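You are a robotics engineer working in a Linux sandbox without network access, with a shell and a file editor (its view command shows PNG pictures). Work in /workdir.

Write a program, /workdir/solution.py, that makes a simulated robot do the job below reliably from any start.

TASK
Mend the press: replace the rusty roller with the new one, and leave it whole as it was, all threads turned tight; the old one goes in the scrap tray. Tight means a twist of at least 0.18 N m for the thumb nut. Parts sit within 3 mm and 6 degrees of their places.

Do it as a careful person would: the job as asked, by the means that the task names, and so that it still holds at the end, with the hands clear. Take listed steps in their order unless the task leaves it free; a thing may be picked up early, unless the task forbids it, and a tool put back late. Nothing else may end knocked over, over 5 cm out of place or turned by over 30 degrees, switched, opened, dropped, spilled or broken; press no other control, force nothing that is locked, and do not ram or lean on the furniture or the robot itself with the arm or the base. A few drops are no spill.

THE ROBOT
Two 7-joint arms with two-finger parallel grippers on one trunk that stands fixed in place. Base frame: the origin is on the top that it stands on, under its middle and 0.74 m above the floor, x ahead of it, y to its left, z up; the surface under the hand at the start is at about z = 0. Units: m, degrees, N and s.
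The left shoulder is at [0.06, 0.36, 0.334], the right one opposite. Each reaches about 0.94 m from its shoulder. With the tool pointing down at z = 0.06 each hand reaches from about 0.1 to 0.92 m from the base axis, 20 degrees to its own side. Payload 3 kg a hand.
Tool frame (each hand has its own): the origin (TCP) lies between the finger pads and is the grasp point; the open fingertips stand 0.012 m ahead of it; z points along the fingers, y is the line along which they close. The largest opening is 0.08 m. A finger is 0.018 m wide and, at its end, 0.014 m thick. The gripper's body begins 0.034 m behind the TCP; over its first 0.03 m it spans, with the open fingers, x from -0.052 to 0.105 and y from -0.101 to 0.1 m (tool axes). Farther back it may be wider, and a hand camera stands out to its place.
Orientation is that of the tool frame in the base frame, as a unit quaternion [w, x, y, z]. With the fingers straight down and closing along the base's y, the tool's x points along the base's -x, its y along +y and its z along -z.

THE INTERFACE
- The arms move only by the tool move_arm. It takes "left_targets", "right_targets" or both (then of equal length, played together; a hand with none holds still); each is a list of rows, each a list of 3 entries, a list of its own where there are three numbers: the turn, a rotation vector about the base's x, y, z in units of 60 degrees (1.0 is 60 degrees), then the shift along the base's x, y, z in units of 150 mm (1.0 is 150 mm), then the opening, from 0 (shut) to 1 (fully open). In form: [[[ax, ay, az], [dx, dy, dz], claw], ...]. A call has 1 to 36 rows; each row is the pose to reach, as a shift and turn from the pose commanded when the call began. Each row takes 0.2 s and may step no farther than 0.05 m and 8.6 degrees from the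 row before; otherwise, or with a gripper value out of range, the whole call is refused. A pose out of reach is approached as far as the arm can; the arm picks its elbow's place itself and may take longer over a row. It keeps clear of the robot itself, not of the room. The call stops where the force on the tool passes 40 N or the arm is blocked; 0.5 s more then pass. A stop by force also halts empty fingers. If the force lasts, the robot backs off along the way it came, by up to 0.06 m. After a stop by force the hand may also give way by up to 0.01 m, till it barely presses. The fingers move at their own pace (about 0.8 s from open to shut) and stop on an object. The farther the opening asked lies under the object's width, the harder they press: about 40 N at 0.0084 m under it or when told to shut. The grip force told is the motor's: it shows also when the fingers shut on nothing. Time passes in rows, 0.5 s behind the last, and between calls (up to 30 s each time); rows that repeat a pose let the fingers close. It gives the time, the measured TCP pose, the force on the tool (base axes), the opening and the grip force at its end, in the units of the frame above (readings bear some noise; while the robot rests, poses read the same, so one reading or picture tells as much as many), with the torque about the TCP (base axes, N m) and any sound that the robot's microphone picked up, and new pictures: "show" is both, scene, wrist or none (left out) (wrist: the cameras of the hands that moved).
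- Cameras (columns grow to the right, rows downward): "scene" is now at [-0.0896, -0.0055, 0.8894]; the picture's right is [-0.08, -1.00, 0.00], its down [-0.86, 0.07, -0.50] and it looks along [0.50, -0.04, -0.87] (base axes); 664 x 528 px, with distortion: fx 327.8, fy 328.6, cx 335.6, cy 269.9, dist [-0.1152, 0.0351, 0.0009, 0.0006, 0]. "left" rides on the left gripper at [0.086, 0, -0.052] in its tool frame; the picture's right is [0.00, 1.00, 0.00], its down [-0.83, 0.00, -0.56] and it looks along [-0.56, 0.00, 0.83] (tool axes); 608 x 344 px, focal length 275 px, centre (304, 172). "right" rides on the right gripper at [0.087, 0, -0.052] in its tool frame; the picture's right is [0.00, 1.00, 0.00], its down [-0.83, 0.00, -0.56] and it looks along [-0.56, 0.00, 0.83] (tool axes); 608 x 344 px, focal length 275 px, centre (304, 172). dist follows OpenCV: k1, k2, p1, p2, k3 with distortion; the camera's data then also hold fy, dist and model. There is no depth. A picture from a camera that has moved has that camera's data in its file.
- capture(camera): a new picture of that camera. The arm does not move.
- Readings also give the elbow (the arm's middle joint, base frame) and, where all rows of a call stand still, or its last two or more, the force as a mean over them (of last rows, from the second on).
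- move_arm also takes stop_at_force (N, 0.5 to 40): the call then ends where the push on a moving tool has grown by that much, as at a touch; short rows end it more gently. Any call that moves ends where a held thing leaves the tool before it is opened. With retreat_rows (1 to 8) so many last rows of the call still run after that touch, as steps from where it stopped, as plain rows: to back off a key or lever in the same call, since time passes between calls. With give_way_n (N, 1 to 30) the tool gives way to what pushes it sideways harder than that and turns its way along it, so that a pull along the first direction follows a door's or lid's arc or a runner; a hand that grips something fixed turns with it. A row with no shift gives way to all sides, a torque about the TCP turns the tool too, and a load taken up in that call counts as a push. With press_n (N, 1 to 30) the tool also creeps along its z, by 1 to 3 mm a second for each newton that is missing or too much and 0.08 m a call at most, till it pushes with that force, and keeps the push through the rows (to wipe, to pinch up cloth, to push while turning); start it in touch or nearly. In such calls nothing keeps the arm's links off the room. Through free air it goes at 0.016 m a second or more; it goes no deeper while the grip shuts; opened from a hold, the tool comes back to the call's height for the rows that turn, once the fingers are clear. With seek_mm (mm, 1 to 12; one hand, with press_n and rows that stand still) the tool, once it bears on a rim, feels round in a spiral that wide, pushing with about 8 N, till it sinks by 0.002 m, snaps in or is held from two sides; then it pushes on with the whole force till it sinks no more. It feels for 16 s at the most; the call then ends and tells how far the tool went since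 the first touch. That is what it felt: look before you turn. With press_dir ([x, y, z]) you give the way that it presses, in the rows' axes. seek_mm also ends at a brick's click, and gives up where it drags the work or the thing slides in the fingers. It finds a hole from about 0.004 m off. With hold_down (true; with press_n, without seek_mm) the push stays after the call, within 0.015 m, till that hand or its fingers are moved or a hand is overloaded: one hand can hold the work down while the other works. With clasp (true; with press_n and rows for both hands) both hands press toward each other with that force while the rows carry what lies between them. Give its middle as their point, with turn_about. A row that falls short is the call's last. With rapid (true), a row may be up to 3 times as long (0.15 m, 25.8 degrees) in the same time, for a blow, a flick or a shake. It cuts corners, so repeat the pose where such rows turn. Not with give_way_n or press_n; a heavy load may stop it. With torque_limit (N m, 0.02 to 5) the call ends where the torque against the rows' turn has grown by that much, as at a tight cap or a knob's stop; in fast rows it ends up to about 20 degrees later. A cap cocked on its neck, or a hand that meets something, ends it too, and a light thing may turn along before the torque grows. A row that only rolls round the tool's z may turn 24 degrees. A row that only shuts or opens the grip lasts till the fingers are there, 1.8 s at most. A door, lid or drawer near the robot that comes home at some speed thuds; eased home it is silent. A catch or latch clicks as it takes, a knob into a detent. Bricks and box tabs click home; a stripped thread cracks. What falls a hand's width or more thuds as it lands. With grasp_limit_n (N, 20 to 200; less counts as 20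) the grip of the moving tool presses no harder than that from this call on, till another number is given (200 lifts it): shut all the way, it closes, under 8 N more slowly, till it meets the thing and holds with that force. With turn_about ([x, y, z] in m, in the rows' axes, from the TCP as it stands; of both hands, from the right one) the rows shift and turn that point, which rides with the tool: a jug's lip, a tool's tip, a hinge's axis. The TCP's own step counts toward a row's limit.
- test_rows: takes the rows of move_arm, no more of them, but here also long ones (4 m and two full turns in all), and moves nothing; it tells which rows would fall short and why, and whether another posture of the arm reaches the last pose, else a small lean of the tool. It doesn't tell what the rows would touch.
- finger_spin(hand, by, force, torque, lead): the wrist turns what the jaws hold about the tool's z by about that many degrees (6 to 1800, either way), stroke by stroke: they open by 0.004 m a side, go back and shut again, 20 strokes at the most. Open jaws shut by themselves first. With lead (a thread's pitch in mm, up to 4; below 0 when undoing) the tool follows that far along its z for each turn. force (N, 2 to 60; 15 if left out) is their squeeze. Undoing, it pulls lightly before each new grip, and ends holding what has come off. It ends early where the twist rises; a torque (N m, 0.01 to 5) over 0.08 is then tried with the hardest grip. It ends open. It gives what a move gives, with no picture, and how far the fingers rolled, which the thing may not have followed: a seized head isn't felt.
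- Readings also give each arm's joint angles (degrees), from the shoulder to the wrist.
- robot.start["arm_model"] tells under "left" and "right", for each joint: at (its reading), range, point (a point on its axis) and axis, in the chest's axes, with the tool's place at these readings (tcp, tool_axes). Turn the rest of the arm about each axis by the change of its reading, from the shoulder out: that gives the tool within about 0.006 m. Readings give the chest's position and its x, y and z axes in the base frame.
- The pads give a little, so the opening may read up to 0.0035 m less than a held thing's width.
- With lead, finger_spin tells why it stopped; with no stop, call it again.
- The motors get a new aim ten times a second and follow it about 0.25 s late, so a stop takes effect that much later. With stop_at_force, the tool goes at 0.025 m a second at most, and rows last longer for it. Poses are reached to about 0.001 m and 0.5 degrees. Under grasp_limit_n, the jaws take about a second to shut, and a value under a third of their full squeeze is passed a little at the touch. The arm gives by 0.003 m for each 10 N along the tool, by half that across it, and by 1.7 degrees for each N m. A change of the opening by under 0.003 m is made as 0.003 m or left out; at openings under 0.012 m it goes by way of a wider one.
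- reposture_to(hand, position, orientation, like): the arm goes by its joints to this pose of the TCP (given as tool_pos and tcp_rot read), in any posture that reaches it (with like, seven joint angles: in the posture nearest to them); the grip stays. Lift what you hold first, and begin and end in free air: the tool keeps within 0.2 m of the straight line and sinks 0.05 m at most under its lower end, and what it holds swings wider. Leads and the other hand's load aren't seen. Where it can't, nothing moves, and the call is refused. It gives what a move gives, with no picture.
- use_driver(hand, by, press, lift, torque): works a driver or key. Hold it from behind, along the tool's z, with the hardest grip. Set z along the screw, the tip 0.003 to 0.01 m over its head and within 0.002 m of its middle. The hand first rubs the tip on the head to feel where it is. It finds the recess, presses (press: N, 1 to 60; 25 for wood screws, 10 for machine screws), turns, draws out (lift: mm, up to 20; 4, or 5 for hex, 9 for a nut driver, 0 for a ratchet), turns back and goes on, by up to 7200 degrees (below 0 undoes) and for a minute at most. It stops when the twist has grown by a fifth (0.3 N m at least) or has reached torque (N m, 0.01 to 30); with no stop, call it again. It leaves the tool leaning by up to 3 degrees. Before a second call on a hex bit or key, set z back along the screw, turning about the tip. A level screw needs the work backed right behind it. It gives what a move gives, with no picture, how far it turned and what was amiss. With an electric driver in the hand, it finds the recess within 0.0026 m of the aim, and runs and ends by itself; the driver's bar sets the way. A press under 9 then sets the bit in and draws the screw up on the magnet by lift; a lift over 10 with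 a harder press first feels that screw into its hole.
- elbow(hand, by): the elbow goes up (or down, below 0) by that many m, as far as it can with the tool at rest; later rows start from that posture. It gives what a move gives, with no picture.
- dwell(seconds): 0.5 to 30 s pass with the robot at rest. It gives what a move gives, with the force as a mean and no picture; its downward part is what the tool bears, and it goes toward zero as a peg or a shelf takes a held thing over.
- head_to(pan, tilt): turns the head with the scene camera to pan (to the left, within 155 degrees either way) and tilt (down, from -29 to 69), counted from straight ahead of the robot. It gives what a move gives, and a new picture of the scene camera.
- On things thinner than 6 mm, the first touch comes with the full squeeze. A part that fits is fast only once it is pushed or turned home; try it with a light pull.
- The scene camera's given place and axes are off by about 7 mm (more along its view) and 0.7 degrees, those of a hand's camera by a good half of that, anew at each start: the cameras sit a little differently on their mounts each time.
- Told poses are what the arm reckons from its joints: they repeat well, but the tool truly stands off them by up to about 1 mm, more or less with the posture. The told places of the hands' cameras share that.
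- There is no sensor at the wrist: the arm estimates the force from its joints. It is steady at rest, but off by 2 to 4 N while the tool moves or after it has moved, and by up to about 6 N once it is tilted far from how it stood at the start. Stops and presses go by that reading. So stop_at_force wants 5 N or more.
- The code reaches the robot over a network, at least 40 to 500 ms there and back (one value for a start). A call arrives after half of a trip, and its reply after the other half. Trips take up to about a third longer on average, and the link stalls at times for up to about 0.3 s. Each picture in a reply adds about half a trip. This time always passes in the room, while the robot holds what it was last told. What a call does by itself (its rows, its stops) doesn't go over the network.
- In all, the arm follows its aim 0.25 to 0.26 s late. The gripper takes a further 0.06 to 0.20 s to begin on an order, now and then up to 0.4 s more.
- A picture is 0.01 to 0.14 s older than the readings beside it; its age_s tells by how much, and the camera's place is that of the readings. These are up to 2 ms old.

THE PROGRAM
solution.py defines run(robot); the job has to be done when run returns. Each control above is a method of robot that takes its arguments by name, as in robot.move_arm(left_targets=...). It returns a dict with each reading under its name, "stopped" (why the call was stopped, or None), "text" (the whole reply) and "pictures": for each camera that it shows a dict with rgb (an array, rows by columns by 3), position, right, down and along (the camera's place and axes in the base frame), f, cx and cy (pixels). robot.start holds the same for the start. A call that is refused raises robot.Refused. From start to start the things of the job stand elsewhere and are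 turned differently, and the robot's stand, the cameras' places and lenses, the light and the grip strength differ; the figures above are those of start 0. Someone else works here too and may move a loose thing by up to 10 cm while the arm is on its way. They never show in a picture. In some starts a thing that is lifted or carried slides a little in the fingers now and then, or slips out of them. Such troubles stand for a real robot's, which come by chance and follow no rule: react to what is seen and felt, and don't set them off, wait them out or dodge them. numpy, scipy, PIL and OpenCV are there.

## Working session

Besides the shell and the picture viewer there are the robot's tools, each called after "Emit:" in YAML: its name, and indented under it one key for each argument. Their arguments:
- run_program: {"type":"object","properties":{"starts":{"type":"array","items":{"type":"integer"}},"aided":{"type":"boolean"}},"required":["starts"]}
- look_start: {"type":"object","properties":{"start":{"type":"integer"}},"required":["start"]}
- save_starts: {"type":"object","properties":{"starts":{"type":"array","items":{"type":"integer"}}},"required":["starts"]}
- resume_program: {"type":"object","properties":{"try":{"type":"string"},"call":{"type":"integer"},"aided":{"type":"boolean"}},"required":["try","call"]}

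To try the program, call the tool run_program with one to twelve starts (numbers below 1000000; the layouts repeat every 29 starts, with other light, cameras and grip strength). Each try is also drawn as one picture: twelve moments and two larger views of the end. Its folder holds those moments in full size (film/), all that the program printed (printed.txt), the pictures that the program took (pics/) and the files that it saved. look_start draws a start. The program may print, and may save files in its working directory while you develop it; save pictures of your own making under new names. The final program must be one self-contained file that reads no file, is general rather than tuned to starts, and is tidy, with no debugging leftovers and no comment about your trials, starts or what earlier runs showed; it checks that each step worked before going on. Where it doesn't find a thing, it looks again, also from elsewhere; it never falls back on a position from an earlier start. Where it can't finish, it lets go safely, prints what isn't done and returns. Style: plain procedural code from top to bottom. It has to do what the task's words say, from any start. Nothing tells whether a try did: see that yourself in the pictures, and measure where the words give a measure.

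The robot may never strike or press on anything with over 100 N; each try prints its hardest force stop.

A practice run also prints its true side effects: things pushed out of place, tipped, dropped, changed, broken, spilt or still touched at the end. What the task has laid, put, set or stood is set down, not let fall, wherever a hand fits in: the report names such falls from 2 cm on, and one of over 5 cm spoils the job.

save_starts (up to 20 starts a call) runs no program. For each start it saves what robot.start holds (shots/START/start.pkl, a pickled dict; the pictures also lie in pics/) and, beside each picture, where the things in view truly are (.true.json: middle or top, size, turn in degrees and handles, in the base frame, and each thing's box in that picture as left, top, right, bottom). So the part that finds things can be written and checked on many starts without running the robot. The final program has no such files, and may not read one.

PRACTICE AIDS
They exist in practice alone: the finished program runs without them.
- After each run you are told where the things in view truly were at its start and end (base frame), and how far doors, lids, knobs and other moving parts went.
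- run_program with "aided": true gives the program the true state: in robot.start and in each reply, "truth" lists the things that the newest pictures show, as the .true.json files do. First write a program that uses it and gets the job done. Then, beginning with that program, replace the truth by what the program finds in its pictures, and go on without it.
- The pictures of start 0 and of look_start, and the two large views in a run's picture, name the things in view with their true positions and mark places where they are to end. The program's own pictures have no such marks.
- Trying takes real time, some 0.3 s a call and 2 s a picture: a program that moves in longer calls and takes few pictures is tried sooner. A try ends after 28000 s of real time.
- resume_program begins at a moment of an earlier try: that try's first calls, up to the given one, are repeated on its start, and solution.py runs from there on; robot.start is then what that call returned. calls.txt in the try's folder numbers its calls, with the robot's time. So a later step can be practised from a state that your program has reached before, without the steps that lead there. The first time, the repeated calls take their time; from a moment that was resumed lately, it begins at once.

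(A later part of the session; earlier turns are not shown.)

```bash
cd /workdir && cat src/e_task.py
```

```text
# ---------------------------------------------------------------- taking and putting

def stances(thing, holds, gap, most, step):
    """For each of a stack of holds, the lean of the hand that sets the thing down most upright. Angles in degrees."""
    pitches, rolls = np.mgrid[-30:61:step, -36:37:step].reshape(2, -1) * DEG
    tools = aim(0 * Z, 0, pitches) @ pose(turn=rolls[:, None] * X)
    tools = tools[tools[:, 2, 2] < -np.cos(most * DEG)]
    corners = thing.creases[0][ConvexHull(thing.creases[0]).vertices]
    room = apply(tools, hand_points(gap))[..., 2].min(1) - (apply(holds, corners) @ tools[:, 2, :3].T).min(1)
    merit = upright(thing, tools @ holds[:, None]) - 0.02 * tools[:, 2, 2] + 200 * np.minimum(room - 1.5 * MM, 0)
    return tools[merit.argmax(1)]


def pinch(thing, grips):
    """Centres grips on a part. Gives them, its widths there, and the share of the pads that bears on it."""
    pad = np.mgrid[-9:9:8j, 0:1, -8:12:9j].reshape(3, -1).T * MM
    gaps = np.array([cast([shape(thing.solids)], apply(grips, pad - 0.04 * side * Y).reshape(-1, 3),
                          np.repeat(side * grips[:, :3, 1], len(pad), 0))[0] for side in (1, -1)])
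    gaps = np.minimum(gaps, 1).reshape(2, len(grips), len(pad))
    one, other = least = gaps.min(2)
    bearing = (gaps < least[..., None] + 0.7 * MM).all(0)[:, norm(pad - 2 * MM * Z, axis=1) < 8 * MM].mean(1)
    return grips @ pose((one - other)[:, None] / 2 * Y), 0.08 - one - other, bearing


def crowding(tools, widths, heights):
    """A cost for tool poses in which the open hand comes near what stands on the table."""
    into, near = (clash(tools, widths + GAPE, layer) + MM for layer in (heights, cv2.dilate(heights, np.ones((3, 3)))))
    return 3000 * into.clip(0) + 300 * near.clip(0, 0.01)


def judge(thing, grips, heights):
    """Those of many grips that can hold a part where it lies, its widths there, and their costs.

    The cheapest let the hand turn the part most of the way upright. Only a small part may be taken askew.
    """
    grips, widths, bearing = pinch(thing, grips[(thing.pose @ grips)[:, 2, 2] < -0.55])
    off = norm(apply(inv(grips), thing.middle[None])[:, 0] - 4 * MM * Z, axis=1)
    good = np.flatnonzero((widths > MM) & (widths < 0.066) & ((bearing > 0.15) | (off < 6 * MM)))
    hands = apply(grips[good], hand_points(widths[good] + GAPE))
    good = good[~within(thing.solids, hands.reshape(-1, 3), MM).reshape(hands.shape[:2]).any(1)]
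    costs = (2 * ramp(bearing, 0.6, 0) + 8 * (bearing < 0.15) + 60 * off)[good]
    grips, widths, holds, tools = grips[good], widths[good], inv(grips[good]), thing.pose @ grips[good]
    costs += 12 * np.arccos(upright(thing, stances(thing, holds, 0.04, 52, 4) @ holds).clip(-1, 1))
    return grips, widths, costs + 8 + 4 * tools[:, 2, 2] + crowding(tools, widths, heights)


def makeshift_grips(thing, heights, count=20000):
    """Grips for a part that lies badly, with widths and costs: random ones, then more near the best of them."""
    draw = job.random
    spots = pose(thing.middle + draw.triangular(-1.5, 0, 1.5, (count, 3)) * thing.half)
    jaws = pose(turn=draw.choice([0 * Z, Z, X], count) * 90 * DEG)
    leans = pose(turn=draw.uniform(-np.pi, np.pi, (count, 1)) * Y)
    wobble = pose(turn=draw.normal(size=(count, 3)) * 30 * DEG * draw.integers(2, size=(count, 1)))
    grips = draw.choice(thing.twins, count) @ spots @ jaws @ leans @ wobble
    found = [judge(thing, grips, heights)]
    for scale in (1, 1, 0.5):
        grips, _, costs = found[-1]
        best = np.tile(grips[np.argsort(costs)[:60]], (30, 1, 1))
        best = np.vstack([best, best @ pose(turn=np.pi * Z)])
        shifts, turns = draw.normal(size=(2, len(best), 3)) * scale
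        turns[draw.random(len(best)) < 0.6] *= Y
        found.append(judge(thing, best @ pose(shifts * 3 * MM, turns * 12 * DEG), heights))
    return found


def best_hold(thing, place):
    """The part's pose in the tool frame and its width there, for the grip that best suits how it lies."""
    grips = pose(turn=np.arange(0, 360, 15 if thing.round_about == 2 else 180)[:, None] * DEG * Z) @ thing.grip
    costs = (thing.round_about is None) * (twist(job.press.pose @ thing.seat @ grips) / (150 * DEG)) ** 4
    widths, heights = np.full(len(grips), thing.width), skyline(thing, job.hindered // 2)
    if not thing.seated:
        proper = grips, widths, costs + crowding(place @ grips, widths, heights)
        grips, widths, costs = map(np.concatenate, zip(proper, *makeshift_grips(thing, heights)))
    tools = place @ grips
    costs += strain(tools) + job.setbacks * np.sin(7 * twist(tools) + job.setbacks) / 8
    free = (costs < 100) & (tools[:, 2, 2] < -0.55) & (clash(tools @ pose(-HOVER * Z), widths + GAPE, heights) < 0)
    for _ in range(25):
        k = np.where(free, costs, np.inf).argmin()
        if free[k] and reachable(tools[k]):
            return inv(grips[k]), widths[k]
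        free &= np.einsum('nij,ij->n', tools[:, :3, :3], tools[k, :3, :3]) < 2.95
    job.cramped, job.hindered = True, job.hindered + 1
    raise Setback(f'the hand cannot get at the {thing.name}')


def lift(height, way=Z):
    """Raises the hand in a straight line, giving way where it binds."""
    level = job.tool[:3, 3] @ way + height
    for _ in range(4):
        place = measured()[:3, 3]
        if not touch(place + (level - place @ way) * way - job.tool[:3, 3], 14, 4.5 * MM):
            return
    raise Setback('the hand is caught')


def back_off():
    """Takes the empty fingers far enough from a thing to see it."""
    lift(HOVER / 2, -job.tool[:3, 2])
    line(job.tool @ pose(-HOVER / 2 * Z))


def miss(thing, words):
    thing.lost = not thing.seated
    back_off()
    raise Setback(words)


def reach_for(thing):
    """Hovers over a part till it is seen to lie still, and lowers the open fingers round it."""
    for _ in range(5):
        if thing.lost:
            find(thing)
        place = job.press.pose @ thing.seat if thing.seated else nearest(thing, thing.pose, job.press.pose)
        use_hand_for(place[:3, 3], job.press.pose[:3, 3])
        if not thing.seated:
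            thing.pose = place
            check_on(job.press)
        hold, width = best_hold(thing, place)
        over = place @ inv(hold) @ pose(-HOVER * Z)
        travel(nudged(over, clash(over[None], width + GAPE, job.clutter).clip(0) * Z), width + GAPE)
        if not creep(over):
            miss(thing, f'the hand met something over the {thing.name}')
        if still_there(job.press if thing.seated else thing, look()):
            break
    else:
        raise Setback(f'the {thing.name} does not lie still')
    if thing.seated:
        set_seated(thing, False)
    tool = thing.pose @ inv(hold)
    line(tool @ pose((0.01 - HOVER) * Z))
    if not creep(tool):
        job.hindered += 1
        miss(thing, f'the fingers met something on their way to the {thing.name}')
    return hold, width


def on_stud(thing):
    """Whether the thing is a thumb nut that sits on its stud."""
    x, y, z = thing.pose[:3, 3] - (job.press.pose @ thing.seat)[:3, 3]
    return thing.entry > 0 and np.hypot(x, y) < 4 * MM and z < thing.rim - 2 * MM


def unscrew(nut):
    stopped = ''
    for _ in range(6):
        stopped = stopped or spin(nut, -720, force=30, torque=0.6)
    if 'come off' not in stopped:
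        miss(nut, f'the {nut.name} does not come off')


def take(thing):
    """Grips a part, unscrews it if need be, and lifts it clear."""
    hold, width = reach_for(thing)
    if on_stud(thing):
        unscrew(thing)
    set_jaws(0)
    if not 0.4 * width < reading('finger_gap') < width + 4 * MM:
        set_jaws(width + GAPE)
        miss(thing, f'the fingers did not get the {thing.name}')
    job.held, job.hold, job.span, job.hindered = thing, hold, reading('finger_gap'), 0
    lift(thing.rim + 5 * MM)
    check_hold(look())


def release():
    job.held = None
    set_jaws(job.span + 9 * MM)
    back_off()


def set_down(place):
    """Lowers the held thing to a place till it bears, and lets go."""
    thing = job.held
    travel(nudged(place @ inv(job.hold), 0.03 * Z))
    check_hold(look())
    line(nudged(place @ inv(job.hold), 0.025 * Z))
    for _ in range(2):
        touch((place[2, 3] - thing.pose[2, 3] - 8 * MM) * Z)
        if thing.pose[2, 3] > place[2, 3] + 3 * MM:
            check_hold(look())
        thing.lost |= upright(thing, place) < np.cos(8 * DEG)
        if thing.pose[2, 3] < place[2, 3] + (0.016 if thing.lost else 4 * MM):
            thing.pose = nudged(place, (thing.pose[:3, 3] - place[:3, 3]) * (1, 1, 0))
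            release()
            return
    elsewhere = norm(job.cells[..., :2] - place[:2, 3], axis=2) > 0.03
    job.bare, job.open = job.bare & elsewhere, job.open & elsewhere
    lift(0.02)
    raise Setback(f'something lies under the {thing.name}')


def parking(thing, shunned):
    """A free place for the held thing near the press: on the mat, or with wide room if it has to be turned."""
    unused, heights = tops(thing) == -np.inf, cv2.dilate(skyline(thing), np.ones((5, 5)))
    room = depth_in(job.bare & unused) + depth_in(job.open & ~job.mat & unused)
    spots = (job.cells + job.floor[..., None] * Z)[::2, ::2][room[::2, ::2] > thing.half.min()]
    spots = spots[in_range(spots, job.hand) & (spots[:, 0] > 0.17)]
    for other in shunned:
        spots = spots[norm(spots - centre(other), axis=1) > other.radius + thing.radius + 0.1]
    footprint = np.mgrid[-1:1:5j, -1:1:9j, -1:1:2j].reshape(3, -1).T * thing.half + thing.middle
    sides = pose(turn=np.arange(4)[:, None] * 90 * DEG * Z) @ nudged(job.press.pose, -job.press.pose[:3, 3])
    for most in (52, 30):
        stance = stances(thing, job.hold[None], job.span + GAPE, most, 1)[0]
        stance[:3, 3] = -apply(stance @ job.hold, thing.middle) * (1, 1, 0) - lowest(thing, stance @ job.hold) * Z
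        tools = (pose(spots)[:, None] @ sides @ stance).reshape(-1, 4, 4)
        tools = tools[abs(twist(tools)) < 140 * DEG]
        clearance = on_map(room, apply(tools @ job.hold, footprint)).min(1)
        plain = min(-stance[2, 2], upright(thing, stance @ job.hold)) > np.cos(20 * DEG)
        liking = 0.03 * job.mat if plain else 0.3 * np.minimum(depth_in(heights < 0.05), 0.14)
        merit = np.minimum(clearance, 0.028 + 0.01 * job.setbacks) + on_map(liking, tools[:, :3, 3])
        merit -= 0.01 * strain(tools) + 0.04 * norm(tools[:, :2, 3] - job.press.pose[:2, 3], axis=1)
        tools = tools[[k for k in np.argsort(-merit) if clearance[k] > CELL]]
        tools = np.vstack([some[clash(some, job.span + GAPE, heights) < 2 * MM] for some in np.array_split(tools, 20)])
        for tool in tools[[k ** 3 for k in range(16) if k ** 3 < len(tools)]]:
            if reachable(tool):
                return tool @ job.hold
    job.cramped = True
    raise Setback(f'there is no free place for the {thing.name}')


def park(*shunned):
    """Sets the held thing down in a free place, far from any shunned thing. If not upright, it tips over there."""
    thing = job.held
    set_down(parking(thing, shunned))
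    if thing.lost:
        find(thing)
    else:
        still_there(thing, look())


def make_room(thing):
    """Moves the nearest loose part away from one that the hand cannot get at."""
    others = [other for other in known(thing, job.press, job.tray) if not in_tray(other)]
    gaps = [norm(apply(other.pose, other.creases[0]) - centre(thing), axis=1).min() for other in others]
    if min(gaps, default=1) < thing.radius + 0.05:
        take(others[np.argmin(gaps)])
        park(thing)


def sink(thing, level):
    """Lowers the held part till it bears, going along with what guides it. Gives its height over the level."""
    aside, height = 0 * Z, thing.pose[2, 3] - level
    for _ in range(5):
        if not touch(aside - (height + 9 * MM) * Z):
            lift(thing.rim + 0.012)
            raise Setback(f'the {thing.name} found nothing to rest on')
        check_hold(look(), ignore=2 * MM)
        before, height = height, thing.pose[2, 3] - level
        if height < 2.5 * MM or height > before - MM or thing.rim - 6 * MM < height + thing.entry < thing.rim + 2 * MM:
            break
        aside = 1.5 * (measured()[:3, 3] - job.tool[:3, 3]) * (1, 1, 0)
    return height


def check_grip(thing):
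    """Makes sure that the held part sits in the fingers as the work on the press needs it."""
    (x, _, z), turn = between(nearest(thing, inv(thing.grip), job.hold), job.hold)
    if thing.lost or abs(x) > 4 * MM or abs(z - 2 * MM) > 5 * MM or norm(turn) > 8 * DEG:
        raise Setback(f'the {thing.name} has to be set down and taken afresh')


def line_up(thing):
    """Brings the held part over its seat, measures both again where they can be seen, and gives the seat."""
    check_grip(thing)
    for _ in range(4):
        seat = job.press.pose @ thing.seat
        if thing.round_about or abs(twist(seat @ inv(job.hold))) > 150 * DEG:
            yaw = easy_yaw(seat[:3, 3]) + (BACKSWING if thing.entry else 0)
            seat = nearest(thing, seat, aim(seat[:3, 3], yaw) @ job.hold)
        clear = centre(job.press)[2] + job.press.half[2] + thing.half[2] - thing.middle[2] + 0.012
        travel(nudged(seat @ inv(job.hold), (clear - seat[2, 3]) * Z))
        view, before = look(), job.press.pose
        check_hold(view)
        check_grip(thing)
        hides_press = thing.half[0] > 0.02
        if hides_press or still_there(job.press, view):
            return job.press.pose @ inv(before) @ seat
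    raise Setback('the press does not stand still')


def insert(thing):
    """Feels the held part into its seat. Each miss makes the offsets near it less likely."""
    lever = thing.half[1]
    for _ in range(2):
        seat = line_up(thing)
        scale = job.random.choice([1, 1, 2], (600, 1))
        offsets = job.random.normal(size=(600, 3)) * scale * (MM, MM, 0.4 * DEG * lever)
        offsets[0], belief = 0, np.ones(600)
        catches = np.exp(-(norm(offsets[:, None] - offsets, axis=2) / MM) ** 2)
        for attempt in range(14):
            x, y, turn = offsets[(catches @ belief).argmax() if attempt else 0]
            over = nudged(seat, (x, y, thing.rim + 3 * MM), turn / lever * Z) @ inv(job.hold)
            line(raised(over, job.tool[2, 3]))
            height = sink(thing, seat[2, 3] + thing.entry)
            if height < 2.5 * MM:
                return
            shift, turn = between(seat, thing.pose)
            belief *= 1 - 0.85 * np.exp(-(norm(offsets - (*shift[:2], turn[2] * lever), axis=1) / MM) ** 2)
            lift(max(2 * MM, thing.rim + 3 * MM - thing.entry - height))
    raise Setback(f'the {thing.name} does not go in')


def tighten(nut):
    """Screws the held nut down till the twist rises, and checks that it has come down on the plate."""
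    job.held = None
    seat, height = job.press.pose @ nut.seat, nut.entry
    for _ in range(6):
        stopped = spin(nut, 720, torque=TIGHT)
        nut.pose = nudged(seat, max(0, height - 2 * MM) * Z)
        place = job.tool[:3, 3] * (1, 1, 0) + (nut.pose @ nut.grip)[2, 3] * Z
        line(aim(place, easy_yaw(place) + BACKSWING))
        settle([look()], nut, np.array([0.7 * MM, 0.7 * MM, 2 * MM, 0, 0, 0]))
        height = nut.pose[2, 3] - seat[2, 3]
        if stopped:
            break
    if 'torque asked' not in stopped or height > 2 * MM:
        miss(nut, f'the {nut.name} did not screw down')
    back_off()


# ---------------------------------------------------------------- the steps of the job

def on_table(thing):
    level = upright(thing, thing.pose) > np.cos(8 * DEG)
    return level and lowest(thing, thing.pose) < on_map(job.floor, centre(thing)) + 2 * MM


def take_off(thing):
    if thing.seated or not on_table(thing):
        take(thing)
        park()


def in_tray(thing):
    return (abs(apply(inv(job.tray.pose), centre(thing)) - job.tray.middle) < (0.03, 0.04, 0.015)).all()


def scrap(thing):
    if not thing.seated and in_tray(thing):
        return
    take(thing)
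    check_grip(thing)
    for _ in range(4):
        bed = nearest(thing, job.tray.pose @ pose(0.02 * Z), aim(0 * Z, easy_yaw(centre(job.tray))) @ job.hold)
        travel(nudged(bed @ inv(job.hold), (HOVER + 0.04) * Z) @ pose(0.03 * X))
        if still_there(job.tray, look()):
            break
    else:
        raise Setback('the scrap tray does not stand still')
    set_down(nearest(thing, job.tray.pose @ pose(0.02 * Z), bed))
    still_there(thing, look())
    if not in_tray(thing):
        raise Setback(f'the {thing.name} is not in the scrap tray')


def confirm_scrapped(thing):
    if not check_on(thing):
        check_on(job.tray)
    scrap(thing)


def put_on(thing):
    take(thing)
    insert(thing)
    if thing.entry:
        tighten(thing)
    else:
        release()
    thing.pose = job.press.pose @ thing.seat
    quality = settle([look()], thing, FREE / 3)
    if quality < 0.3 or apart(thing, job.press.pose @ thing.seat, thing.pose) > 5 * MM:
        thing.lost = True
        raise Setback(f'the {thing.name} is not seen in its seat')
    thing.lost = False
    set_seated(thing, True)


def insist(step, thing):
    """Does a step. After a setback, it puts down what it holds, looks round again and begins anew."""
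    job.setbacks = job.hindered = 0
    while job.setbacks < 18:
        job.favoured = 'left' if job.setbacks % 5 > 2 else 'right'
        try:
            unwind()
            if job.held:
                park()
            for other in job.parts:
                if other.lost:
                    find(other)
            if job.hindered % 2 and not thing.seated:
                make_room(thing)
            return step(thing)
        except Setback as setback:
            print(f'Trying again: {setback}.')
            job.setbacks += 1
    raise GiveUp(f'the {thing.name} cannot be dealt with')


def let_go():
    """Sets down what the hand holds, in a free place if there is one, and takes the hand away."""
    for attempt in range(5):
        with suppress(Setback):
            if job.held and attempt < 3:
                unwind()
                park()
            while job.held:
                level = job.tool[2, 3]
                if not touch(-level * Z, 10) or job.tool[2, 3] > level - 2 * MM:
                    release()
            if attempt:
                unwind()
            return rest()
    print('Not done: the hand could not be taken clear.')


def set_up(robot):
    job.robot, job.reply, job.held, job.random = robot, robot.start, None, np.random.default_rng(0)
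    job.arms, job.mounts, job.cramped, job.setbacks, job.hindered = robot.start['arm_model'], {}, False, 0, 0
    for job.hand in SIDES:
        picture = robot.start['pictures'][job.hand]
        told = pose(picture['position'])
        told[:3, :3] = np.array([picture['right'], picture['down'], picture['along']]).T
        job.mounts[job.hand] = inv(measured()) @ told
    make_things()
    blank_map()


def steps():
    out = [(locate, thing, f'find the {thing.name}') for thing in [job.tray, job.new]]
    out += [(take_off, thing, f'take off the {thing.name}') for thing in [job.cover, *job.nuts, job.plate, *job.blocks]]
    out.append((scrap, job.old, 'put the rusty roller in the scrap tray'))
    out += [(put_on, thing, f'put on the {thing.name}')
            for thing in [job.new, *job.blocks[::-1], job.plate, *job.nuts[::-1], job.cover]]
    return out + [(confirm_scrapped, job.old, 'see that the rusty roller lies in the scrap tray')]


def run(robot):
    set_up(robot)
    left = steps()
    try:
        for hand in ('left', 'right'):
            take_hand(hand)
            rest()
        survey()
        while left:
            insist(*left[0][:2])
            left.pop(0)
        print('The press is mended.')
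    except Exception as reason:
        print(f'Stopping: {reason}. Not done: {"; ".join(words for _, _, words in left)}.')
    let_go()
```

Emit:
run_program:
  starts: [100,101,102,103,104,105,106,107,108,109,110,111]
  aided: false

```text
start 100: the program ran to its end; ended at 1534 s after 442 calls; force stops 0; side effects: none; picture: runs/028_start100/film.png
truly, at the start (base frame, m): new roller middle [0.305, -0.19, 0.025], turned -90.0 degrees; top cover middle [0.355, 0.05, 0.156], turned -90.0 degrees; press scrap top [0.44, 0.28, 0.013], turned -90.0 degrees; leaflet middle [0.618, 0.32, 0.133], turned -90.0 degrees; press crank middle [0.355, 0.038, 0.062], turned to -0.0 degrees (shut 0.0, open 360.0); die press frame middle [0.355, 0.05, 0.081], turned -90.0 degrees; scrap tray middle [0.44, 0.28, 0.023], turned -90.0 degrees
truly, at the end (base frame, m): new roller middle [0.355, 0.049, 0.102], turned -90.0 degrees; bearing block middle [0.355, 0.11, 0.12], turned 90.0 degrees; top plate middle [0.355, 0.049, 0.144], turned -90.0 degrees; top cover middle [0.355, 0.05, 0.156], turned -90.0 degrees; thumb nut middle [0.375, 0.11, 0.147], turned -169.0 degrees; rusty roller middle [0.44, 0.281, 0.029], turned -90.0 degrees; press scrap top [0.44, 0.28, 0.013], turned -90.0 degrees; paint middle [0.32, -0.555, 0.025], turned -90.0 degrees; dabber middle [0.245, -0.505, 0.034], turned 90.0 degrees; woodblock middle [0.325, -0.45, 0.012], turned -85.0 degrees; tray middle [0.48, -0.5, 0.013], turned -90.0 degrees
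truly, parts that move: press crank turns from 0 (shut) to 360 (open) degrees: -0 at the start, -0 to -0 on the way, -0 at the end
The press is mended.

start 101: the program ran to its end; ended at 1447 s after 444 calls; force stops 0; side effects: none; picture: runs/028_start101/film.png
truly, at the start (base frame, m): new roller middle [0.255, -0.24, 0.025], turned -90.0 degrees; top cover middle [0.305, 0.0, 0.156], turned -90.0 degrees; press scrap top [0.39, 0.23, 0.013], turned -90.0 degrees; leaflet middle [0.568, 0.27, 0.133], turned -90.0 degrees; scrap tray middle [0.39, 0.23, 0.023], turned -90.0 degrees
truly, at the end (base frame, m): new roller middle [0.305, 0.0, 0.102], turned -90.0 degrees; bearing block middle [0.305, -0.06, 0.12], turned 89.0 degrees; top plate middle [0.305, 0.0, 0.144], turned -90.0 degrees; top cover middle [0.305, 0.001, 0.156], turned -90.0 degrees; rusty roller middle [0.389, 0.23, 0.029], turned -90.0 degrees; press scrap top [0.39, 0.23, 0.013], turned -90.0 degrees; paint middle [0.27, -0.605, 0.025], turned -90.0 degrees; woodblock middle [0.275, -0.5, 0.012], turned -85.0 degrees; tray middle [0.43, -0.55, 0.013], turned -90.0 degrees
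truly, parts that move: press crank turns from 0 (shut) to 360 (open) degrees: -0 at the start, -0 to -0 on the way, 0 at the end
The press is mended.

start 102: the program ran to its end; ended at 1497 s after 485 calls; force stops 0; side effects: none; picture: runs/028_start102/film.png
truly, at the start (base frame, m): new roller middle [0.255, -0.29, 0.025], turned -90.0 degrees; top cover middle [0.305, -0.05, 0.156], turned -90.0 degrees; press scrap top [0.39, 0.18, 0.013], turned -90.0 degrees; leaflet middle [0.568, 0.22, 0.133], turned -90.0 degrees; press crank middle [0.305, -0.062, 0.062], turned to -0.0 degrees (shut 0.0, open 360.0); die press frame middle [0.305, -0.05, 0.081], turned -90.0 degrees; scrap tray middle [0.39, 0.18, 0.023], turned -90.0 degrees; tray middle [0.43, -0.6, 0.013], turned -90.0 degrees; woodblock middle [0.275, -0.55, 0.012], turned -85.0 degrees; project board middle [0.305, -0.05, 0.008], turned -90.0 degrees
truly, at the end (base frame, m): new roller middle [0.305, -0.05, 0.102], turned -90.0 degrees; top plate middle [0.305, -0.05, 0.144], turned -90.0 degrees; top cover middle [0.305, -0.05, 0.156], turned -90.0 degrees; thumb nut middle [0.325, 0.01, 0.147], turned -135.0 degrees; rusty roller middle [0.39, 0.181, 0.029], turned -90.0 degrees; press scrap top [0.39, 0.181, 0.013], turned -90.0 degrees; paint middle [0.27, -0.655, 0.025], turned -90.0 degrees; woodblock middle [0.275, -0.55, 0.012], turned -85.0 degrees; tray middle [0.43, -0.6, 0.013], turned -90.0 degrees; door lever middle [0.722, 0.762, 0.281], turned to -0.0 degrees (shut 0.0, open 40.0)
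truly, parts that move: press crank turns from 0 (shut) to 360 (open) degrees: -0 at the start, -0 to -0 on the way, -0 at the end; door lever turns from 0 (shut) to 40 (open) degrees: -0 at the start, -0 to -0 on the way, -0 at the end
Trying again: the cover slipped out of the fingers.
The press is mended.

start 103: the program ran to its end; ended at 1529 s after 441 calls; force stops 0; side effects: none; picture: runs/028_start103/film.png
truly, at the start (base frame, m): new roller middle [0.305, -0.29, 0.025], turned -90.0 degrees; top cover middle [0.355, -0.05, 0.156], turned -90.0 degrees; press scrap top [0.44, 0.18, 0.013], turned -90.0 degrees; leaflet middle [0.618, 0.22, 0.133], turned -90.0 degrees; scrap tray middle [0.44, 0.18, 0.023], turned -90.0 degrees; tray middle [0.48, -0.6, 0.013], turned -90.0 degrees; press crank middle [0.355, -0.062, 0.062], turned to -0.0 degrees (shut 0.0, open 360.0); die press frame middle [0.355, -0.05, 0.081], turned -90.0 degrees; woodblock middle [0.325, -0.55, 0.012], turned -85.0 degrees
truly, at the end (base frame, m): new roller middle [0.356, -0.051, 0.102], turned -90.0 degrees; bearing block middle [0.356, -0.111, 0.12], turned -90.0 degrees; top plate middle [0.356, -0.05, 0.144], turned -90.0 degrees; top cover middle [0.356, -0.05, 0.156], turned -90.0 degrees; rusty roller middle [0.441, 0.181, 0.029], turned -90.0 degrees; press scrap top [0.44, 0.18, 0.013], turned -90.0 degrees; paint middle [0.32, -0.655, 0.025], turned -90.0 degrees; dabber middle [0.245, -0.605, 0.034], turned 90.0 degrees; woodblock middle [0.325, -0.55, 0.012], turned -85.0 degrees; tray middle [0.48, -0.6, 0.013], turned -90.0 degrees
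truly, parts that move: press crank turns from 0 (shut) to 360 (open) degrees: -0 at the start, -0 to -0 on the way, 0 at the end
The press is mended.

start 104: the program did not end by itself; ended at 1155 s after 371 calls; force stops 0; side effects: none; picture: runs/028_start104/film.png
truly, at the start (base frame, m): new roller middle [0.305, -0.19, 0.025], turned -90.0 degrees; top cover middle [0.355, 0.05, 0.156], turned -90.0 degrees; press scrap top [0.44, 0.28, 0.013], turned -90.0 degrees; leaflet middle [0.618, 0.32, 0.133], turned -90.0 degrees; press crank middle [0.355, 0.038, 0.062], turned to -0.0 degrees (shut 0.0, open 360.0); scrap tray middle [0.44, 0.28, 0.023], turned -90.0 degrees; die press frame middle [0.355, 0.05, 0.081], turned -90.0 degrees; project board middle [0.355, 0.05, 0.008], turned -90.0 degrees
truly, at the end (base frame, m): new roller middle [0.355, 0.05, 0.102], turned -90.0 degrees; bearing block middle [0.355, -0.01, 0.12], turned 90.0 degrees; top plate middle [0.356, 0.051, 0.144], turned -90.0 degrees; top cover middle [0.272, 0.227, 0.034], turned -90.0 degrees; thumb nut middle [0.375, 0.11, 0.147], turned -171.0 degrees; thumb nut middle [0.392, -0.1, 0.017], turned 160.0 degrees; rusty roller middle [0.44, 0.281, 0.029], turned -90.0 degrees; press scrap top [0.44, 0.28, 0.013], turned -90.0 degrees; press crank middle [0.355, 0.038, 0.062], turned to -0.0 degrees (shut 0.0, open 360.0); die press frame middle [0.355, 0.05, 0.081], turned -90.0 degrees; project board middle [0.355, 0.05, 0.008], turned -90.0 degrees; scrap tray middle [0.44, 0.28, 0.023], turned -90.0 degrees
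truly, parts that move: press crank turns from 0 (shut) to 360 (open) degrees: -0 at the start, -0 to -0 on the way, -0 at the end

start 105: the program ran to its end; ended at 1686 s after 504 calls; force stops 0; side effects: none; picture: runs/028_start105/film.png
truly, at the start (base frame, m): new roller middle [0.255, -0.24, 0.025], turned -90.0 degrees; top cover middle [0.305, 0.0, 0.156], turned -90.0 degrees; press scrap top [0.39, 0.23, 0.013], turned -90.0 degrees; leaflet middle [0.568, 0.27, 0.133], turned -90.0 degrees; scrap tray middle [0.39, 0.23, 0.023], turned -90.0 degrees
truly, at the end (base frame, m): new roller middle [0.304, -0.002, 0.102], turned -91.0 degrees; bearing block middle [0.303, -0.061, 0.12], turned 89.0 degrees; top plate middle [0.304, -0.001, 0.144], turned -91.0 degrees; top cover middle [0.304, 0.0, 0.156], turned -91.0 degrees; rusty roller middle [0.39, 0.23, 0.029], turned -90.0 degrees; press scrap top [0.39, 0.23, 0.013], turned -90.0 degrees; paint middle [0.27, -0.605, 0.025], turned -90.0 degrees; woodblock middle [0.275, -0.5, 0.012], turned -85.0 degrees; tray middle [0.43, -0.55, 0.013], turned -90.0 degrees
truly, parts that move: press crank turns from 0 (shut) to 360 (open) degrees: -0 at the start, -0 to -0 on the way, 0 at the end
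Trying again: the top plate slipped out of the fingers.
Trying again: the rusty roller slipped out of the fingers.
The press is mended.

start 106: the program ran to its end; ended at 1640 s after 497 calls; force stops 0; side effects: none; picture: runs/028_start106/film.png
truly, at the start (base frame, m): new roller middle [0.305, -0.29, 0.025], turned -90.0 degrees; top cover middle [0.355, -0.05, 0.156], turned -90.0 degrees; press scrap top [0.44, 0.18, 0.013], turned -90.0 degrees; leaflet middle [0.618, 0.22, 0.133], turned -90.0 degrees; scrap tray middle [0.44, 0.18, 0.023], turned -90.0 degrees; press crank middle [0.355, -0.062, 0.062], turned to -0.0 degrees (shut 0.0, open 360.0)
truly, at the end (base frame, m): new roller middle [0.356, -0.051, 0.102], turned -90.0 degrees; bearing block middle [0.355, -0.111, 0.12], turned -90.0 degrees; top plate middle [0.355, -0.051, 0.144], turned -90.0 degrees; top cover middle [0.355, -0.05, 0.156], turned -90.0 degrees; rusty roller middle [0.441, 0.18, 0.029], turned -90.0 degrees; press scrap top [0.441, 0.18, 0.013], turned -90.0 degrees; paint middle [0.32, -0.655, 0.025], turned -90.0 degrees; dabber middle [0.245, -0.605, 0.034], turned 90.0 degrees; woodblock middle [0.325, -0.55, 0.012], turned -85.0 degrees; tray middle [0.48, -0.6, 0.013], turned -90.0 degrees
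truly, parts that move: press crank turns from 0 (shut) to 360 (open) degrees: -0 at the start, -0 to -0 on the way, 0 at the end
The press is mended.

start 107: the program ran to its end; ended at 1513 s after 457 calls; force stops 0; side effects: none; picture: runs/028_start107/film.png
truly, at the start (base frame, m): new roller middle [0.305, -0.19, 0.025], turned -90.0 degrees; top cover middle [0.355, 0.05, 0.156], turned -90.0 degrees; press scrap top [0.44, 0.28, 0.013], turned -90.0 degrees; leaflet middle [0.618, 0.32, 0.133], turned -90.0 degrees; scrap tray middle [0.44, 0.28, 0.023], turned -90.0 degrees; press crank middle [0.355, 0.038, 0.062], turned to -0.0 degrees (shut 0.0, open 360.0); die press frame middle [0.355, 0.05, 0.081], turned -90.0 degrees
truly, at the end (base frame, m): new roller middle [0.356, 0.049, 0.102], turned -90.0 degrees; bearing block middle [0.355, 0.11, 0.12], turned -90.0 degrees; bearing block middle [0.355, -0.011, 0.12], turned 90.0 degrees; top plate middle [0.356, 0.05, 0.144], turned -90.0 degrees; top cover middle [0.356, 0.051, 0.156], turned -90.0 degrees; thumb nut middle [0.375, 0.11, 0.147], turned -176.0 degrees; rusty roller middle [0.441, 0.28, 0.029], turned -90.0 degrees; press scrap top [0.44, 0.28, 0.013], turned -90.0 degrees; paint middle [0.32, -0.555, 0.025], turned -90.0 degrees; dabber middle [0.245, -0.505, 0.034], turned 90.0 degrees; woodblock middle [0.325, -0.45, 0.012], turned -85.0 degrees; tray middle [0.48, -0.5, 0.013], turned -90.0 degrees
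truly, parts that move: press crank turns from 0 (shut) to 360 (open) degrees: -0 at the start, -0 to -0 on the way, 0 at the end
The press is mended.

start 108: the program ran to its end; ended at 1616 s after 455 calls; force stops 0; side effects: none; picture: runs/028_start108/film.png
truly, at the start (base frame, m): new roller middle [0.255, -0.24, 0.025], turned -90.0 degrees; top cover middle [0.305, 0.0, 0.156], turned -90.0 degrees; press scrap top [0.39, 0.23, 0.013], turned -90.0 degrees; leaflet middle [0.568, 0.27, 0.133], turned -90.0 degrees; scrap tray middle [0.39, 0.23, 0.023], turned -90.0 degrees; press crank middle [0.305, -0.012, 0.062], turned to -0.0 degrees (shut 0.0, open 360.0); die press frame middle [0.305, 0.0, 0.081], turned -90.0 degrees
truly, at the end (base frame, m): new roller middle [0.305, -0.001, 0.102], turned -90.0 degrees; top plate middle [0.305, 0.001, 0.144], turned -90.0 degrees; top cover middle [0.305, 0.001, 0.156], turned -90.0 degrees; thumb nut middle [0.325, 0.06, 0.147], turned 127.0 degrees; rusty roller middle [0.39, 0.231, 0.029], turned -90.0 degrees; press scrap top [0.39, 0.23, 0.013], turned -90.0 degrees; paint middle [0.27, -0.605, 0.025], turned -90.0 degrees; woodblock middle [0.275, -0.5, 0.012], turned -85.0 degrees; tray middle [0.43, -0.55, 0.013], turned -90.0 degrees
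truly, parts that move: press crank turns from 0 (shut) to 360 (open) degrees: -0 at the start, -0 to -0 on the way, -0 at the end
The press is mended.

start 109: the program ran to its end; ended at 1959 s after 658 calls; force stops 0; side effects: none; picture: runs/028_start109/film.png
truly, at the start (base frame, m): new roller middle [0.305, -0.29, 0.025], turned -90.0 degrees; top cover middle [0.355, -0.05, 0.156], turned -90.0 degrees; press scrap top [0.44, 0.18, 0.013], turned -90.0 degrees; leaflet middle [0.618, 0.22, 0.133], turned -90.0 degrees; press crank middle [0.355, -0.062, 0.062], turned to -0.0 degrees (shut 0.0, open 360.0); die press frame middle [0.355, -0.05, 0.081], turned -90.0 degrees; scrap tray middle [0.44, 0.18, 0.023], turned -90.0 degrees
truly, at the end (base frame, m): new roller middle [0.355, -0.05, 0.102], turned -90.0 degrees; bearing block middle [0.355, 0.01, 0.12], turned -90.0 degrees; bearing block middle [0.355, -0.11, 0.12], turned 90.0 degrees; top plate middle [0.355, -0.05, 0.144], turned -90.0 degrees; top cover middle [0.355, -0.05, 0.156], turned -90.0 degrees; thumb nut middle [0.335, -0.11, 0.147], turned 30.0 degrees; rusty roller middle [0.44, 0.18, 0.029], turned -90.0 degrees; press scrap top [0.44, 0.18, 0.013], turned -90.0 degrees; paint middle [0.32, -0.655, 0.025], turned -90.0 degrees; dabber middle [0.245, -0.605, 0.034], turned 90.0 degrees; woodblock middle [0.325, -0.55, 0.012], turned -85.0 degrees; tray middle [0.48, -0.6, 0.013], turned -90.0 degrees
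truly, parts that move: press crank turns from 0 (shut) to 360 (open) degrees: -0 at the start, -0 to -0 on the way, -0 at the end
Trying again: the right bearing block slipped out of the fingers.
Trying again: the right bearing block has to be set down and taken afresh.
Trying again: the right bearing block has to be set down and taken afresh.
Trying again: the right bearing block slipped out of the fingers.
Trying again: the fingers met something on their way to the right bearing block.
Trying again: the right bearing block has to be set down and taken afresh.
Trying again: the right bearing block has to be set down and taken afresh.
The press is mended.

start 110: the program ran to its end; ended at 1719 s after 539 calls; force stops 0; side effects: none; picture: runs/028_start110/film.png
truly, at the start (base frame, m): new roller middle [0.305, -0.19, 0.025], turned -90.0 degrees; top cover middle [0.355, 0.05, 0.156], turned -90.0 degrees; press scrap top [0.44, 0.28, 0.013], turned -90.0 degrees; leaflet middle [0.618, 0.32, 0.133], turned -90.0 degrees; scrap tray middle [0.44, 0.28, 0.023], turned -90.0 degrees
truly, at the end (base frame, m): new roller middle [0.355, 0.049, 0.102], turned -90.0 degrees; bearing block middle [0.355, -0.011, 0.12], turned 90.0 degrees; top plate middle [0.356, 0.05, 0.144], turned -90.0 degrees; top cover middle [0.356, 0.051, 0.156], turned -90.0 degrees; thumb nut middle [0.375, 0.109, 0.147], turned -168.0 degrees; rusty roller middle [0.441, 0.281, 0.029], turned -90.0 degrees; press scrap top [0.44, 0.28, 0.013], turned -90.0 degrees; paint middle [0.32, -0.555, 0.025], turned -90.0 degrees; dabber middle [0.245, -0.505, 0.034], turned 90.0 degrees; woodblock middle [0.325, -0.45, 0.012], turned -85.0 degrees; tray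 middle [0.48, -0.5, 0.013], turned -90.0 degrees
truly, parts that move: press crank turns from 0 (shut) to 360 (open) degrees: -0 at the start, -0 to -0 on the way, 0 at the end
Trying again: the right bearing block has to be set down and taken afresh.
Trying again: the right bearing block has to be set down and taken afresh.
The press is mended.

start 111: the program ran to its end; ended at 1504 s after 468 calls; force stops 0; side effects: none; picture: runs/028_start111/film.png
truly, at the start (base frame, m): new roller middle [0.255, -0.24, 0.025], turned -90.0 degrees; top cover middle [0.305, 0.0, 0.156], turned -90.0 degrees; press scrap top [0.39, 0.23, 0.013], turned -90.0 degrees; leaflet middle [0.568, 0.27, 0.133], turned -90.0 degrees; scrap tray middle [0.39, 0.23, 0.023], turned -90.0 degrees; tray middle [0.43, -0.55, 0.013], turned -90.0 degrees
truly, at the end (base frame, m): new roller middle [0.304, -0.001, 0.102], turned -90.0 degrees; bearing block middle [0.305, 0.058, 0.12], turned -90.0 degrees; top plate middle [0.305, -0.001, 0.144], turned -91.0 degrees; top cover middle [0.305, -0.001, 0.156], turned -91.0 degrees; thumb nut middle [0.325, 0.059, 0.147], turned 136.0 degrees; rusty roller middle [0.391, 0.23, 0.029], turned -90.0 degrees; press scrap top [0.39, 0.23, 0.013], turned -90.0 degrees; paint middle [0.27, -0.605, 0.025], turned -90.0 degrees; woodblock middle [0.275, -0.5, 0.012], turned -85.0 degrees; tray middle [0.43, -0.55, 0.013], turned -90.0 degrees
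truly, parts that move: press crank turns from 0 (shut) to 360 (open) degrees: -0 at the start, -0 to -0 on the way, 0 at the end
The press is mended.
```

```bash
cd /workdir && ls -la runs/028_start104 runs/028_start104/film && cat runs/028_start104/printed.txt | tail -20; tail -12 runs/028_start104/calls.txt | cut -c1-400; ls -la --time-style=full-iso runs/028_start104/pics | tail -6; ls -ld --time-style=full-iso runs/028*
```

```text
runs/028_start104:
total 1368
drwxr-xr-x   4 agent agent    4096 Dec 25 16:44 .
drwxr-xr-x 121 agent agent    4096 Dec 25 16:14 ..
-rw-r--r--   1 agent agent    7738 Jan  1  1970 calls.txt
drwxr-xr-x   2 agent agent    4096 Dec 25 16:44 film
-rw-r--r--   1 agent agent 1301282 Jan  1  1970 film.png
drwxr-xr-x   2 agent agent    4096 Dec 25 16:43 pics
-rw-r--r--   1 agent agent       0 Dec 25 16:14 printed.txt
-rw-r--r--   1 agent agent   71681 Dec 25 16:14 solution.py

runs/028_start104/film:
total 2436
drwxr-xr-x 2 agent agent   4096 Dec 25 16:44 .
drwxr-xr-x 4 agent agent   4096 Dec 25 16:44 ..
-rw-r--r-- 1 agent agent 224303 Jan  1  1970 00_0s.png
-rw-r--r-- 1 agent agent 193257 Jan  1  1970 01_27s.png
-rw-r--r-- 1 agent agent 205912 Jan  1  1970 02_58s.png
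-rw-r--r-- 1 agent agent 203120 Jan  1  1970 03_84s.png
-rw-r--r-- 1 agent agent 204211 Jan  1  1970 04_121s.png
-rw-r--r-- 1 agent agent 202435 Jan  1  1970 05_151s.png
-rw-r--r-- 1 agent agent 202971 Jan  1  1970 06_330s.png
-rw-r--r-- 1 agent agent 208864 Jan  1  1970 07_479s.png
-rw-r--r-- 1 agent agent 207396 Jan  1  1970 08_626s.png
-rw-r--r-- 1 agent agent 196498 Jan  1  1970 09_771s.png
-rw-r--r-- 1 agent agent 204595 Jan  1  1970 10_953s.png
-rw-r--r-- 1 agent agent 214452 Jan  1  1970 11_1155s.png
360 1139.9 s finger_spin
361 1141.9 s move_arm
362 1142.9 s move_arm
363 1145.1 s move_arm
364 1146.1 s move_arm
365 1147.0 s move_arm
366 1148.6 s move_arm
367 1151.1 s reposture_to
368 1151.2 s test_rows
369 1152.9 s move_arm
370 1154.3 s move_arm
371 1155.1 s move_arm
-rw-r--r-- 1 agent agent    202 1970-01-01 00:00:00.000000000 +0000 403_right.json
-rw-r--r-- 1 agent agent 291417 1970-01-01 00:00:00.000000000 +0000 403_right.png
-rw-r--r-- 1 agent agent    199 1970-01-01 00:00:00.000000000 +0000 406_right.json
-rw-r--r-- 1 agent agent 296027 1970-01-01 00:00:00.000000000 +0000 406_right.png
-rw-r--r-- 1 agent agent    199 1970-01-01 00:00:00.000000000 +0000 412_right.json
-rw-r--r-- 1 agent agent 310466 1970-01-01 00:00:00.000000000 +0000 412_right.png
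drwxr-xr-x 4 agent agent 4096 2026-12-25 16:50:34.554869093 +0000 runs/028_start100
drwxr-xr-x 4 agent agent 4096 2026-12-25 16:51:00.254870322 +0000 runs/028_start101
drwxr-xr-x 4 agent agent 4096 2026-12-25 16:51:10.634870818 +0000 runs/028_start102
drwxr-xr-x 4 agent agent 4096 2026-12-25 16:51:08.750870728 +0000 runs/028_start103
drwxr-xr-x 4 agent agent 4096 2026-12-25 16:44:11.050850759 +0000 runs/028_start104
drwxr-xr-x 4 agent agent 4096 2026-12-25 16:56:04.334884859 +0000 runs/028_start105
drwxr-xr-x 4 agent agent 4096 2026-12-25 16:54:40.714880861 +0000 runs/028_start106
drwxr-xr-x 4 agent agent 4096 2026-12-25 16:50:17.210868264 +0000 runs/028_start107
drwxr-xr-x 4 agent agent 4096 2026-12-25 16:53:32.870877618 +0000 runs/028_start108
drwxr-xr-x 4 agent agent 4096 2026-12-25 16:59:56.386895952 +0000 runs/028_start109
drwxr-xr-x 4 agent agent 4096 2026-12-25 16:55:02.582881907 +0000 runs/028_start110
drwxr-xr-x 4 agent agent 4096 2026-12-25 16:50:48.522869761 +0000 runs/028_start111
```

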